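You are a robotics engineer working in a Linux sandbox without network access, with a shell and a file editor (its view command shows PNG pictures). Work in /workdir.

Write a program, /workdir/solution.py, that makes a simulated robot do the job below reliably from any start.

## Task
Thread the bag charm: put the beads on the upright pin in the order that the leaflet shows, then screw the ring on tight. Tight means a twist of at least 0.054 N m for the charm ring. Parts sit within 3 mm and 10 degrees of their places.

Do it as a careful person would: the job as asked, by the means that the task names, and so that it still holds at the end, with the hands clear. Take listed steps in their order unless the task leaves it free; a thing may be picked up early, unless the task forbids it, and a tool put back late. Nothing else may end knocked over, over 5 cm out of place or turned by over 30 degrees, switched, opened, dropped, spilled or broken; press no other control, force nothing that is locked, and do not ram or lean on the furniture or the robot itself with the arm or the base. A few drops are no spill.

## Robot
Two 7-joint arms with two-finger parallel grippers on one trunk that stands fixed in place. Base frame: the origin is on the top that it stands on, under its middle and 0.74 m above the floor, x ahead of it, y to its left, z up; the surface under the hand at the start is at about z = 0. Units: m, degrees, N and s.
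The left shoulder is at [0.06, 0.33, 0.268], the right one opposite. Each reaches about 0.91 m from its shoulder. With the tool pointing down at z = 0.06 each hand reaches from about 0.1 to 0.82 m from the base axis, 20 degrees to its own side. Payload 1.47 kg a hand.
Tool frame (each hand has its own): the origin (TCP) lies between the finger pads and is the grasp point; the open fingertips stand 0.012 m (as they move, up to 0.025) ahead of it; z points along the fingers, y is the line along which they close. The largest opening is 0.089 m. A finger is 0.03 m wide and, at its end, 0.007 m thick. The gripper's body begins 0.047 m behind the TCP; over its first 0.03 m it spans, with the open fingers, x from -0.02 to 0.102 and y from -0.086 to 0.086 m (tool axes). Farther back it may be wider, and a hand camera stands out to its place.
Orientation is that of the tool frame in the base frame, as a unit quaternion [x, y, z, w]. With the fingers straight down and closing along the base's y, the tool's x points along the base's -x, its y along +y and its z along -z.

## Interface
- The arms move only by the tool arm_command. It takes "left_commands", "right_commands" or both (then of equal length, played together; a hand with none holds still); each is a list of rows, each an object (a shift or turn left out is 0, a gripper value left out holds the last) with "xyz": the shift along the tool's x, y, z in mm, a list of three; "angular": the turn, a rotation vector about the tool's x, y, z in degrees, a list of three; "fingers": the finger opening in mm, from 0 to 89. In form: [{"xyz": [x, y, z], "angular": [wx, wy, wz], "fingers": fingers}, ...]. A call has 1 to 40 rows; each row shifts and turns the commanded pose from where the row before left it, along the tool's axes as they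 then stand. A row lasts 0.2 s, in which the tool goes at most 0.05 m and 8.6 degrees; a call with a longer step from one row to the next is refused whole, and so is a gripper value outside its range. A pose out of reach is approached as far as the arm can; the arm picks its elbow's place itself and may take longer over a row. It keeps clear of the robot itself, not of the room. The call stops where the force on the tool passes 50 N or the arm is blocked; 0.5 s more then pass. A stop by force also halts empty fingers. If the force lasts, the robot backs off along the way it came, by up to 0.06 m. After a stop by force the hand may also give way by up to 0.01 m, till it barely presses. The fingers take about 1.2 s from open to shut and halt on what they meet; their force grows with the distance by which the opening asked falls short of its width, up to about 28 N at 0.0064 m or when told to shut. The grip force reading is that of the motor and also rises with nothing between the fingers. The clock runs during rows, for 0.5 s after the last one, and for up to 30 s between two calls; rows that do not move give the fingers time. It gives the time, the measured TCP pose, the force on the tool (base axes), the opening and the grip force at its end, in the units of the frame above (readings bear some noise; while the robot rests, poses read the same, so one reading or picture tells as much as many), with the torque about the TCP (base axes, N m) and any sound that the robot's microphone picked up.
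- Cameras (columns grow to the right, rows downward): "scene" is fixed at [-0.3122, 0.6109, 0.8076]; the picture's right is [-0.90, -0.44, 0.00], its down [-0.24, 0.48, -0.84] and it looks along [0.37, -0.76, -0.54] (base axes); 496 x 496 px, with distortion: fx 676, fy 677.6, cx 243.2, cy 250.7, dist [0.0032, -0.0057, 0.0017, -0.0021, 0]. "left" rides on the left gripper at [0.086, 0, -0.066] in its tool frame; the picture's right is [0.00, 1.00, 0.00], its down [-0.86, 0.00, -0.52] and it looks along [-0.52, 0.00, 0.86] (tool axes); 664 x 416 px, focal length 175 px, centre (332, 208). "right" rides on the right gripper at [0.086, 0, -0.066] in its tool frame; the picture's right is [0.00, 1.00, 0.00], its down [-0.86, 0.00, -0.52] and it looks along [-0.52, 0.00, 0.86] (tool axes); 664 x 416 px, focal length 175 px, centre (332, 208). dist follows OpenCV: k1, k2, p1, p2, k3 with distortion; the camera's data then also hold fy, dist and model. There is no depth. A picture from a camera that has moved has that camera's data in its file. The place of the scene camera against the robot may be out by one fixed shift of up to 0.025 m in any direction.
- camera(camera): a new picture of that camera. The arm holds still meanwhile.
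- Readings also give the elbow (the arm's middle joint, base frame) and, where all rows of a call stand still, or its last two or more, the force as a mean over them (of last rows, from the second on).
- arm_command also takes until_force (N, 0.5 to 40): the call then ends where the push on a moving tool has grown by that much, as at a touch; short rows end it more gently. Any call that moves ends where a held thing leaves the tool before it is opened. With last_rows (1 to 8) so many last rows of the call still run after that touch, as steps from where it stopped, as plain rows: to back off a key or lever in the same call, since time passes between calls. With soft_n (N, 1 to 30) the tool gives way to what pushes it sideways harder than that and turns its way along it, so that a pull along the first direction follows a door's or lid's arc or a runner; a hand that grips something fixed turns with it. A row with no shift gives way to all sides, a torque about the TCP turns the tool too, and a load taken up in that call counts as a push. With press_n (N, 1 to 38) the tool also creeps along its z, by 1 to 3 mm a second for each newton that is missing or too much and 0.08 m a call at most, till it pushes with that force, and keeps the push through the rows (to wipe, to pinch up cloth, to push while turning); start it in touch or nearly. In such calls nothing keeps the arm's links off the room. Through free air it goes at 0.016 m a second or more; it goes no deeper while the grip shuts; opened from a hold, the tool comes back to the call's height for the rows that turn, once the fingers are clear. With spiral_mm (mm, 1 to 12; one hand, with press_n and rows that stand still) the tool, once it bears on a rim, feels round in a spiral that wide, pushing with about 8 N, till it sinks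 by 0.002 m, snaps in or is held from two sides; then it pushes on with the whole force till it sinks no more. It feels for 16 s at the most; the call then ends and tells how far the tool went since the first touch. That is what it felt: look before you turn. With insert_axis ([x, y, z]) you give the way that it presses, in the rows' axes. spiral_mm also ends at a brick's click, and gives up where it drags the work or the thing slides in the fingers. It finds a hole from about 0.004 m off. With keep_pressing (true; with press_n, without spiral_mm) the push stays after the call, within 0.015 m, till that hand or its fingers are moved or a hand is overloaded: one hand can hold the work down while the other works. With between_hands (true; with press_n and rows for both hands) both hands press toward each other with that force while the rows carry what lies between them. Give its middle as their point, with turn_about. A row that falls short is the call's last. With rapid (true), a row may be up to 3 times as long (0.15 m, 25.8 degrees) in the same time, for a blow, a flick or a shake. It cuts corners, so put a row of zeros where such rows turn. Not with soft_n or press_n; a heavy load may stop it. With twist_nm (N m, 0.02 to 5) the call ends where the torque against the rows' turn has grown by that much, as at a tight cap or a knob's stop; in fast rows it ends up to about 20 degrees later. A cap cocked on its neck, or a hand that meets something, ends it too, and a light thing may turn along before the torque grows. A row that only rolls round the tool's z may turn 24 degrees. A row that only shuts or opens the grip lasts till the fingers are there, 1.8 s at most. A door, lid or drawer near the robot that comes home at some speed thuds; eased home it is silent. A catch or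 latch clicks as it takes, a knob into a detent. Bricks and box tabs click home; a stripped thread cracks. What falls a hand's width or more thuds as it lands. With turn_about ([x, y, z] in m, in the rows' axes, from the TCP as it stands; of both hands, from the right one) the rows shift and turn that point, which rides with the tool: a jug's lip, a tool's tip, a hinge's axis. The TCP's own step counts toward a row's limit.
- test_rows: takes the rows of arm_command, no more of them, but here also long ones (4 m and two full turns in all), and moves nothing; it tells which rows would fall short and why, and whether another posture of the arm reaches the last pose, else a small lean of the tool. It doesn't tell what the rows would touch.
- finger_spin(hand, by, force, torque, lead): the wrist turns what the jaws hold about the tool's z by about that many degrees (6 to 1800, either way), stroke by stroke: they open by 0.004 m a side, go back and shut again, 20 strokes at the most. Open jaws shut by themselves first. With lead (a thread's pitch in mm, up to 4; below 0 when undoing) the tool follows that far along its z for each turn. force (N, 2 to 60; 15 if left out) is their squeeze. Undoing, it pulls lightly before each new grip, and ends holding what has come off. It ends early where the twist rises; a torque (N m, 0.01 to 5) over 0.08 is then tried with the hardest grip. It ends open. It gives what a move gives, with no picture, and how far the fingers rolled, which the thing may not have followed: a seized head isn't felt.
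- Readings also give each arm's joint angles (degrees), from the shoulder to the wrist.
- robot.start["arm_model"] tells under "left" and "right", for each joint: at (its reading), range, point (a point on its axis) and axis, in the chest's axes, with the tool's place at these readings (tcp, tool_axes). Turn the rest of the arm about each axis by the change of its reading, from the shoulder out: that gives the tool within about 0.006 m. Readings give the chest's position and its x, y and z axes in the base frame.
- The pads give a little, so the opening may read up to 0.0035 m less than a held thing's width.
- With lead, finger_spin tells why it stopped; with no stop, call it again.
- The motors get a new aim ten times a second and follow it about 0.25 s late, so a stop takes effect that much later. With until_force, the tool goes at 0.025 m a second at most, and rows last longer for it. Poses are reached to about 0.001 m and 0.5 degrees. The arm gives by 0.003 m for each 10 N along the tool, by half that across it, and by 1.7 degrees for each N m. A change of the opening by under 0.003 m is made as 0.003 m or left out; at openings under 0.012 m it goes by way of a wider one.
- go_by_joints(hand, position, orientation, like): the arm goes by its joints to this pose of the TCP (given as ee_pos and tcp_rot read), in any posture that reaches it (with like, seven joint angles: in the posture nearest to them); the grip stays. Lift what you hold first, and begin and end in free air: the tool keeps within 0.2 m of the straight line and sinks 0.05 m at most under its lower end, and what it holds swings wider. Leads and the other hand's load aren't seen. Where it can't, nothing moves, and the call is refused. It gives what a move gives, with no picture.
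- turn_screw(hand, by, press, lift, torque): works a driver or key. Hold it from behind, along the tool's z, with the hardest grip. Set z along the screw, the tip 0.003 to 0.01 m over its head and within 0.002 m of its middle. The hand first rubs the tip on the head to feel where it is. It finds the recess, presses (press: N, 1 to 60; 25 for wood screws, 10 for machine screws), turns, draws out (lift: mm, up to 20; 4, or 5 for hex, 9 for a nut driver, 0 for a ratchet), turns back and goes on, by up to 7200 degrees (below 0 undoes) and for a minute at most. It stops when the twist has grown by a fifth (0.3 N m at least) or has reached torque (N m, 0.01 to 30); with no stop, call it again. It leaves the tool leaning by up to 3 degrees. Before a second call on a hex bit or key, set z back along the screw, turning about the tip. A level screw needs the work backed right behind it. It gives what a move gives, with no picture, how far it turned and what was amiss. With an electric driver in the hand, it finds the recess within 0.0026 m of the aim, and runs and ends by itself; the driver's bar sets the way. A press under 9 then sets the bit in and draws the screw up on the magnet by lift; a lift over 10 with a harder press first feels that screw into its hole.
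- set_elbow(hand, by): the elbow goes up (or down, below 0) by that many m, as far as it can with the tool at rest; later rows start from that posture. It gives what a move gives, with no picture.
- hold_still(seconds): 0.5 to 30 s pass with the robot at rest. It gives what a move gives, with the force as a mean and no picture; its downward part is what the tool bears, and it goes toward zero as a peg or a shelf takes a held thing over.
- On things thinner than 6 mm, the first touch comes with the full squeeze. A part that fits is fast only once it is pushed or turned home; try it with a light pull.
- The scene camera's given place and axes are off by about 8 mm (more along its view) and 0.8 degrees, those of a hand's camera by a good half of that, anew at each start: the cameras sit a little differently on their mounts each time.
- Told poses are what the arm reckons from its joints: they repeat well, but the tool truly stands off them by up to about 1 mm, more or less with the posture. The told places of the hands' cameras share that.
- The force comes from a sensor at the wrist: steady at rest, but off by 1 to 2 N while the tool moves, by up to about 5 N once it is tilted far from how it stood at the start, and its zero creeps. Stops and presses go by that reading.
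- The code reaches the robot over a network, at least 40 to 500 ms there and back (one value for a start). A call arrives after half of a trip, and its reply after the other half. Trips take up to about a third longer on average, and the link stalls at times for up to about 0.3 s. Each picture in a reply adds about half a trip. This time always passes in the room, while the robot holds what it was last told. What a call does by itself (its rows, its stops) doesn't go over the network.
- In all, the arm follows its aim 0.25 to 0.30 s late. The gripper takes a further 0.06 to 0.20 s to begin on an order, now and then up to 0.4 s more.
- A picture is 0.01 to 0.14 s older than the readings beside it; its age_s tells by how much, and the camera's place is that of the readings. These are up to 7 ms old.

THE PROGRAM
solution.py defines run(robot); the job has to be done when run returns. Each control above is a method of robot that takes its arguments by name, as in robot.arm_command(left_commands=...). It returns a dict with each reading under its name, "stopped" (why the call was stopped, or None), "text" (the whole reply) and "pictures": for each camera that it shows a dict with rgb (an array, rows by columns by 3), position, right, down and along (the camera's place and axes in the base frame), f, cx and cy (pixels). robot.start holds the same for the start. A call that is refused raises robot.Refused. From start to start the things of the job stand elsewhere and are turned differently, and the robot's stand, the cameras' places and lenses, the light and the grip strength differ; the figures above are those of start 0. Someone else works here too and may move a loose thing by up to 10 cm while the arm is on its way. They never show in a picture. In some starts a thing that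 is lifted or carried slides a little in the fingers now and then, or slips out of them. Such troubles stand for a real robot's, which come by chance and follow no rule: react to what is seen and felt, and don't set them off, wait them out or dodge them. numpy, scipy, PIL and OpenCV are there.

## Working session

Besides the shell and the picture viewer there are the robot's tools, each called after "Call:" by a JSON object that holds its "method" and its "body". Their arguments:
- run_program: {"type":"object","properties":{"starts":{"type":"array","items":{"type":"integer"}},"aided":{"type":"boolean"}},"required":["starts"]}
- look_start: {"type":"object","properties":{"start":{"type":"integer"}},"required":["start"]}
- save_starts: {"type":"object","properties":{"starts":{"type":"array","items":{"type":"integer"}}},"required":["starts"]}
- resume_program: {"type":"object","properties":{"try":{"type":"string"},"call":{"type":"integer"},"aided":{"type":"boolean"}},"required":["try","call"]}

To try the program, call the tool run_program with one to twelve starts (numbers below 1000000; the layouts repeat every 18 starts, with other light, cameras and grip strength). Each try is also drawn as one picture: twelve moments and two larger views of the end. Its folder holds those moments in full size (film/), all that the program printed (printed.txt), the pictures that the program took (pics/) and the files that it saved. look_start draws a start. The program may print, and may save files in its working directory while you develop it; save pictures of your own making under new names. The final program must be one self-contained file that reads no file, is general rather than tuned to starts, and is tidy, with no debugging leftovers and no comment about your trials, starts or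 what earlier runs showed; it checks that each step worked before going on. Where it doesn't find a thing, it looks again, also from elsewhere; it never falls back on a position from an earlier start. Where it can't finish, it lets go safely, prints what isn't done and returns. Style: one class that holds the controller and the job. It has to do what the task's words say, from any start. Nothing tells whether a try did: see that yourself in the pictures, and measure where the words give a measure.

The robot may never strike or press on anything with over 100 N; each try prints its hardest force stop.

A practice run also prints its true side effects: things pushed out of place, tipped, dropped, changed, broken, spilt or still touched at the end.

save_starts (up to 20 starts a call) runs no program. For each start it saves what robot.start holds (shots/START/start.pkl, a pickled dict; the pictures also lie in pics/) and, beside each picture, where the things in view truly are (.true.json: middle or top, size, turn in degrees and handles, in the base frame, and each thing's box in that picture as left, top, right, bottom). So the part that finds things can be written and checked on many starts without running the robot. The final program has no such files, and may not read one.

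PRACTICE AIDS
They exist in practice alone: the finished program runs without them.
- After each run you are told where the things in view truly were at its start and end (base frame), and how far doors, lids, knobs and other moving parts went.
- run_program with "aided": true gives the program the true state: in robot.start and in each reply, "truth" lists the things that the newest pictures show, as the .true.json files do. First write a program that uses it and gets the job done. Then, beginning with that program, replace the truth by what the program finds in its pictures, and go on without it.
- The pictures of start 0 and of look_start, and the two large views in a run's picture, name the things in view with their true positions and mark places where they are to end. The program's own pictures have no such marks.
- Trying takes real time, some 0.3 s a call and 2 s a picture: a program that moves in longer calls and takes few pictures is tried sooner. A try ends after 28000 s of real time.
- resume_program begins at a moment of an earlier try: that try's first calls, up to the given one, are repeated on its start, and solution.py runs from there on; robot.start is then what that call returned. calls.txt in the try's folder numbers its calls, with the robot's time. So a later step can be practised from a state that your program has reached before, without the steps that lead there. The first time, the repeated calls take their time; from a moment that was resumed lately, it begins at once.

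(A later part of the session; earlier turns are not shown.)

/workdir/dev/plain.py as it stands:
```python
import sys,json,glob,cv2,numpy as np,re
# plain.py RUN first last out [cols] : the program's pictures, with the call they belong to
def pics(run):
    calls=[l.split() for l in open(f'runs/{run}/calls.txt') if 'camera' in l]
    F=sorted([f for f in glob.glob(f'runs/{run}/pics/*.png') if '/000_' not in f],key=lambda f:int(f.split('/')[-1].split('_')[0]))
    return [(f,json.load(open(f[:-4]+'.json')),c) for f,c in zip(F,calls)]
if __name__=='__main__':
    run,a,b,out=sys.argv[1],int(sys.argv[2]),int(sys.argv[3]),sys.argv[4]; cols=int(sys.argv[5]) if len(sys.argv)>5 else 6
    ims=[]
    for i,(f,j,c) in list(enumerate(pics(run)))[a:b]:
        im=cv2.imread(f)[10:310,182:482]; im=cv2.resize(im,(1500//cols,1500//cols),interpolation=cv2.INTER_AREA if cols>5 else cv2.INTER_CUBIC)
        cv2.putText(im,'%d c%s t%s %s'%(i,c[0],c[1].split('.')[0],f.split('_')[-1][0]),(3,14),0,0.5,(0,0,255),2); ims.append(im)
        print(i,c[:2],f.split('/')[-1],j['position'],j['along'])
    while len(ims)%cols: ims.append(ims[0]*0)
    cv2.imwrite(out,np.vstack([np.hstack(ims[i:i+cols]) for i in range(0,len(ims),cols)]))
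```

View /tmp/m103.png

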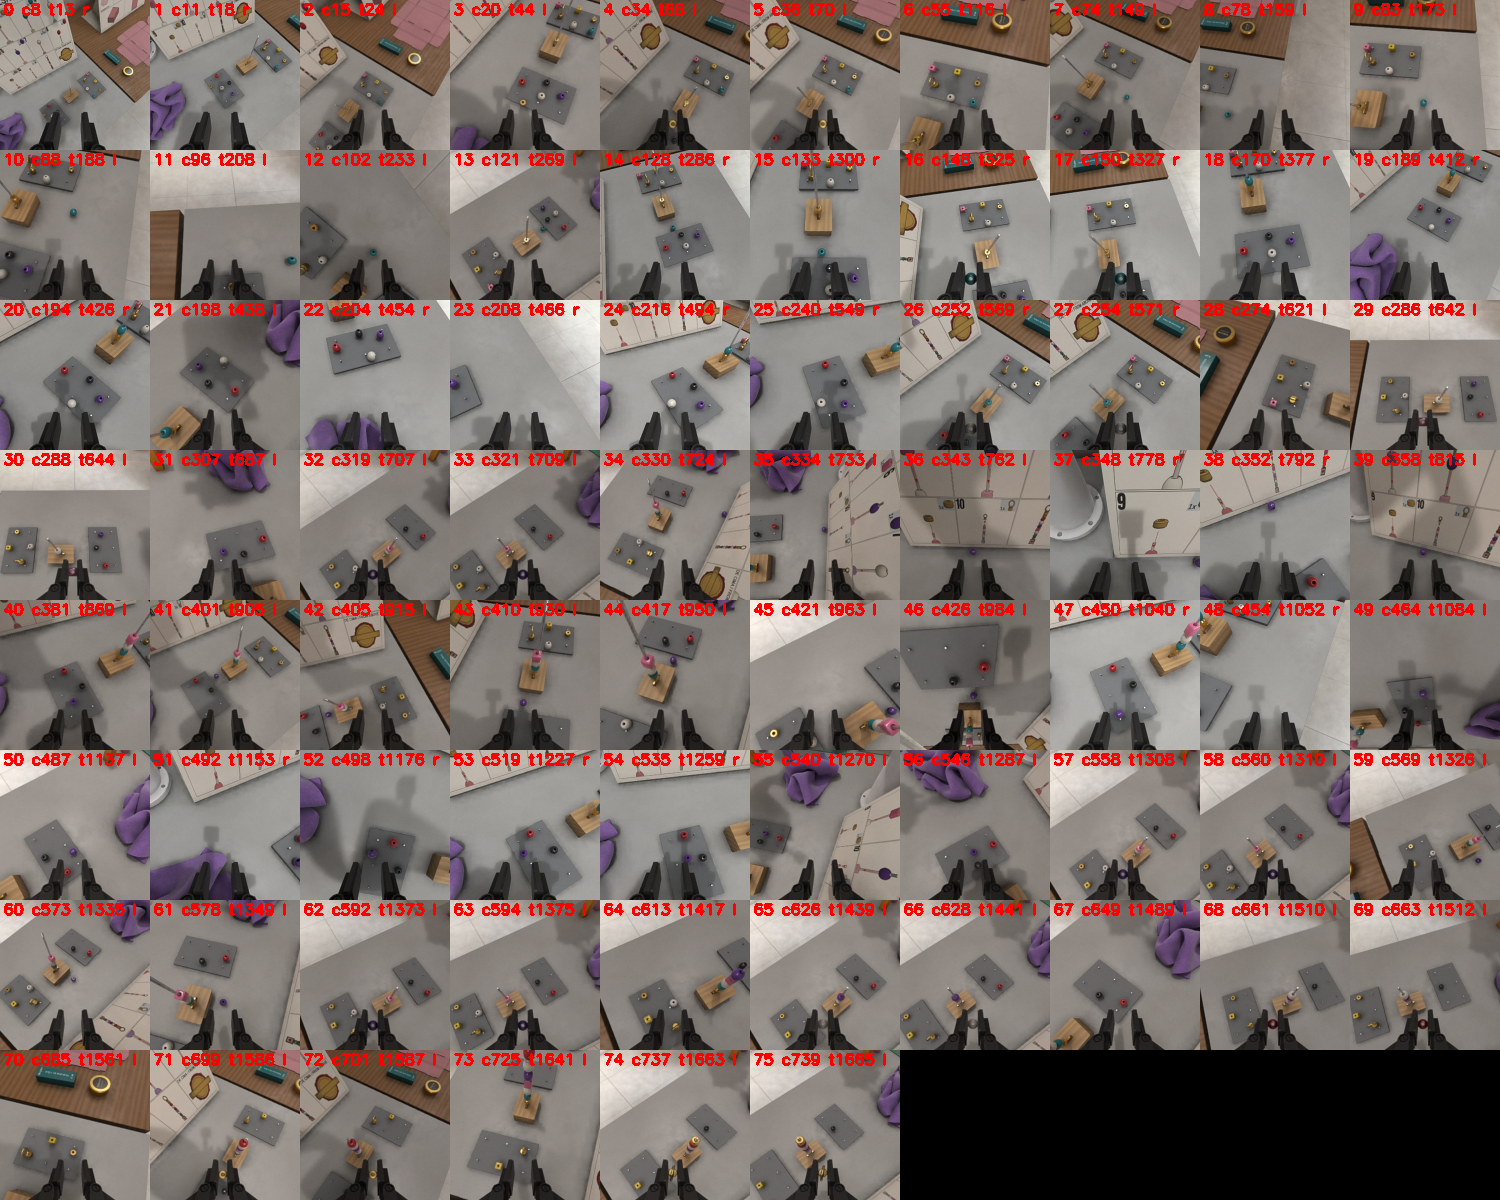

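View /tmp/m108.png

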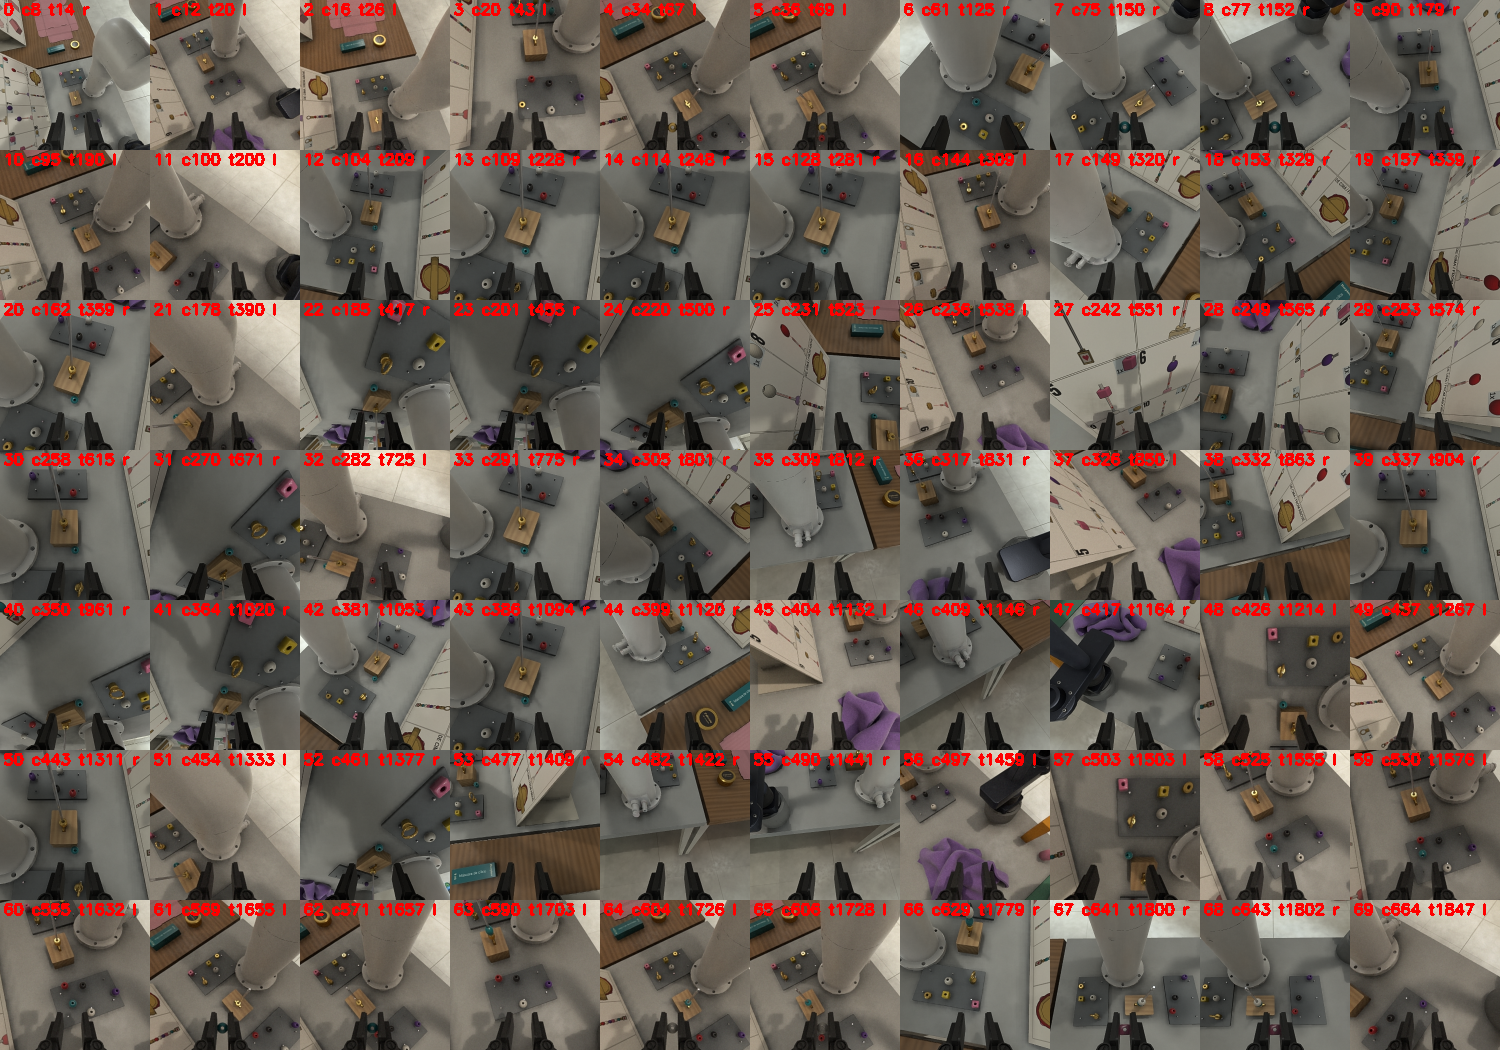

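View /tmp/m106.png

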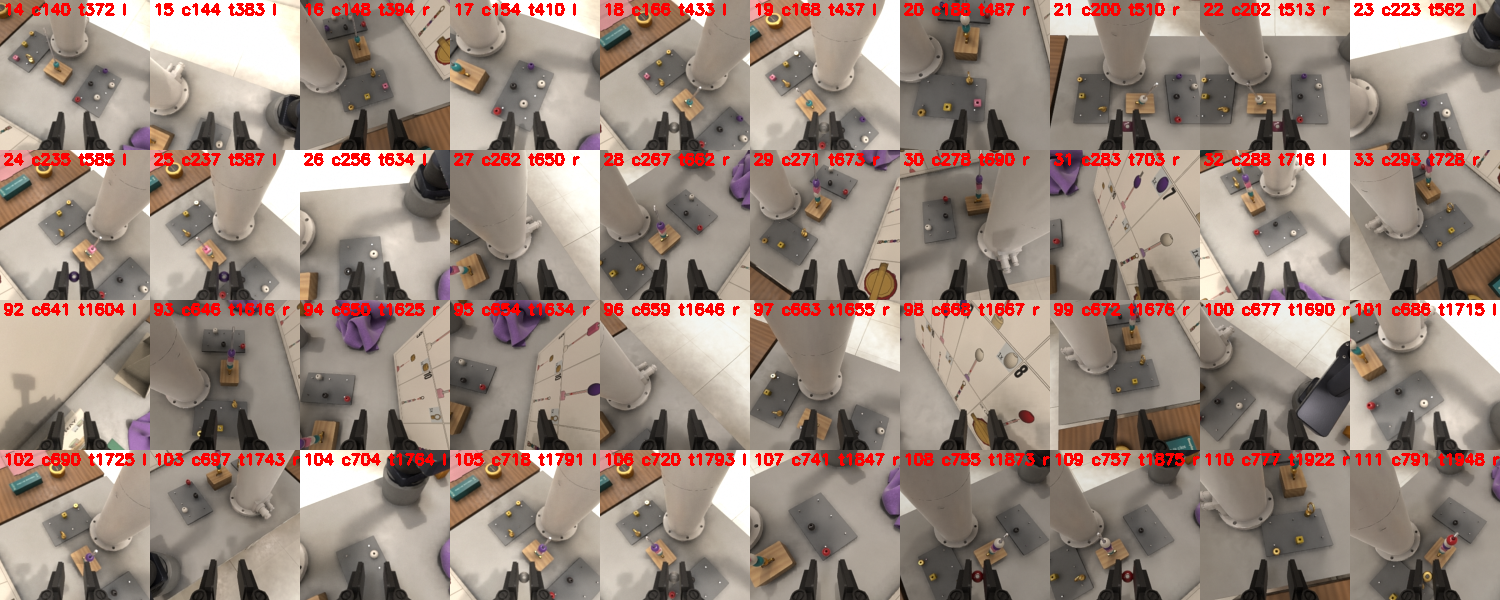

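View /tmp/m102.png

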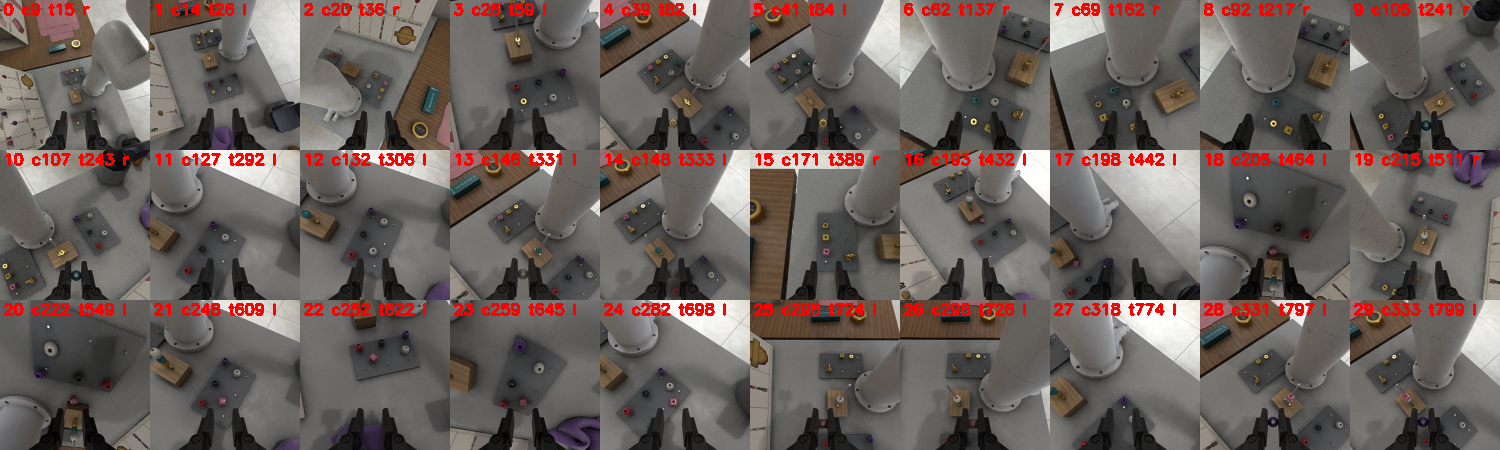

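```bash
cd /workdir && python dev/plain.py 052_start86 5 25 /tmp/a1.png 10 >/dev/null; python dev/plain.py 052_start93 8 28 /tmp/a2.png 10 >/dev/null; python dev/plain.py 052_start97 18 38 /tmp/a3.png 10 >/dev/null; python dev/plain.py 052_start87 10 20 /tmp/a4.png 10 >/dev/null; python dev/plain.py 054_start100 24 34 /tmp/b1.png 10 >/dev/null; python dev/plain.py 054_start101 5 25 /tmp/b2.png 10 >/dev/null; python dev/plain.py 054_start105 8 28 /tmp/b3.png 10 >/dev/null; python dev/plain.py 054_start109 22 32 /tmp/b4.png 10 >/dev/null; python dev/plain.py 052_start96 19 29 /tmp/b5.png 10 >/dev/null; python -c "
import cv2,numpy as np
cv2.imwrite('/tmp/ma.png',np.vstack([cv2.imread('/tmp/a%d.png'%i) for i in (1,2,3,4)]))
cv2.imwrite('/tmp/mb.png',np.vstack([cv2.imread('/tmp/b%d.png'%i) for i in (1,2,3,4,5)]))"
```

```text
(no output)
```

View /tmp/ma.png

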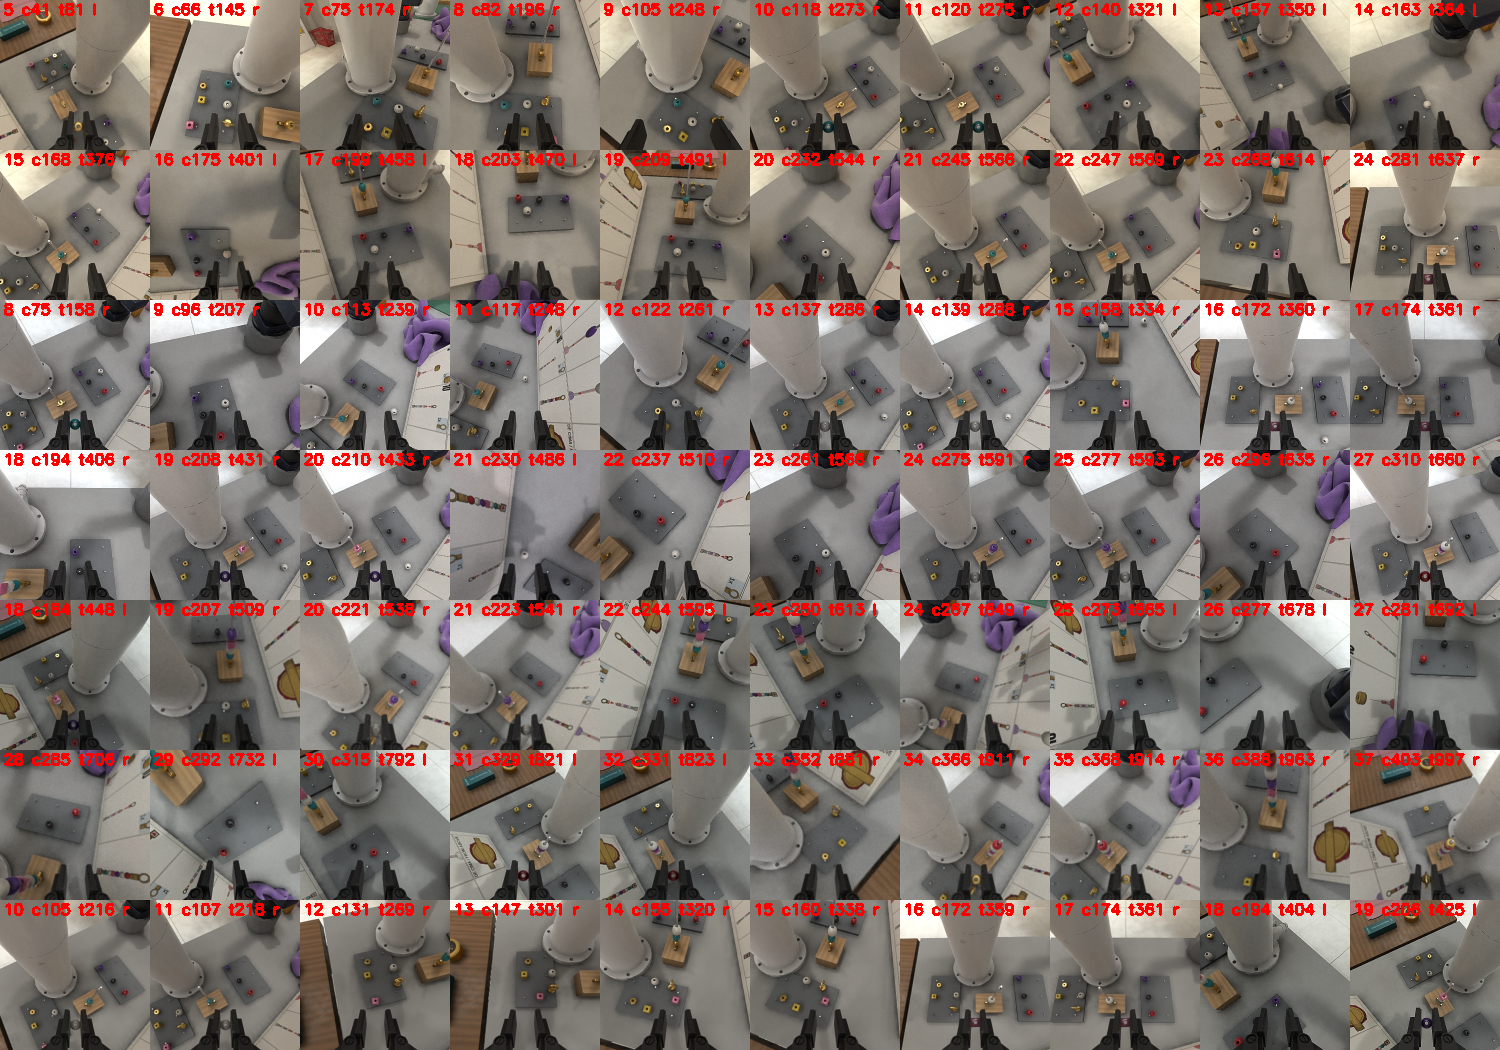

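View /tmp/mb.png

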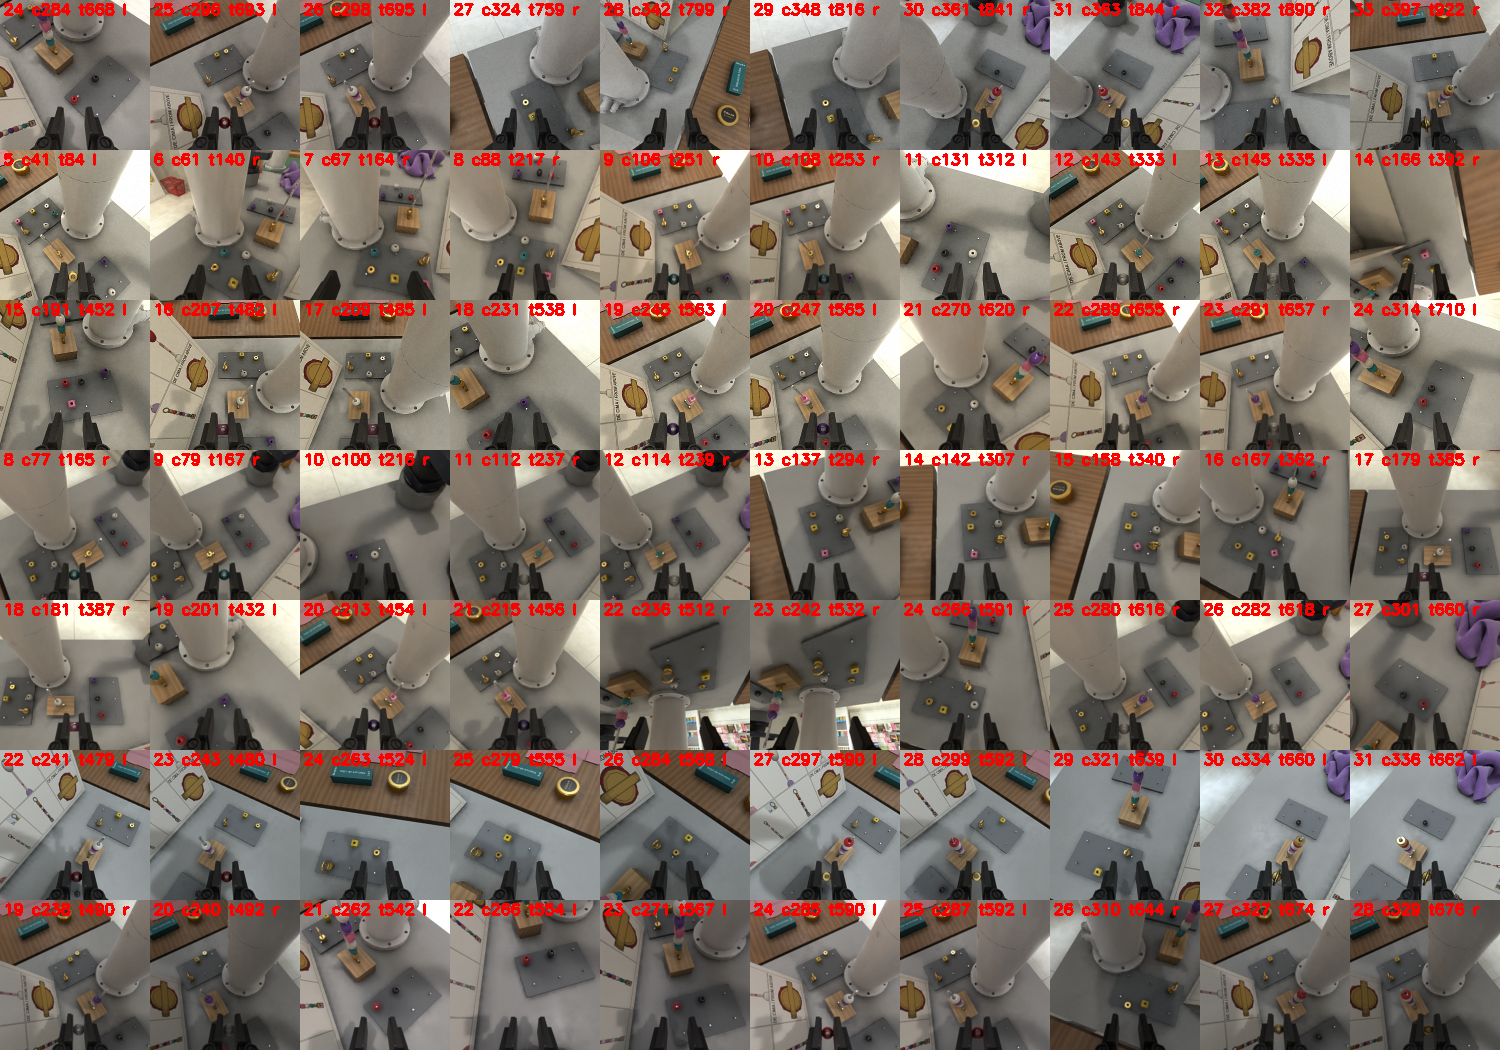

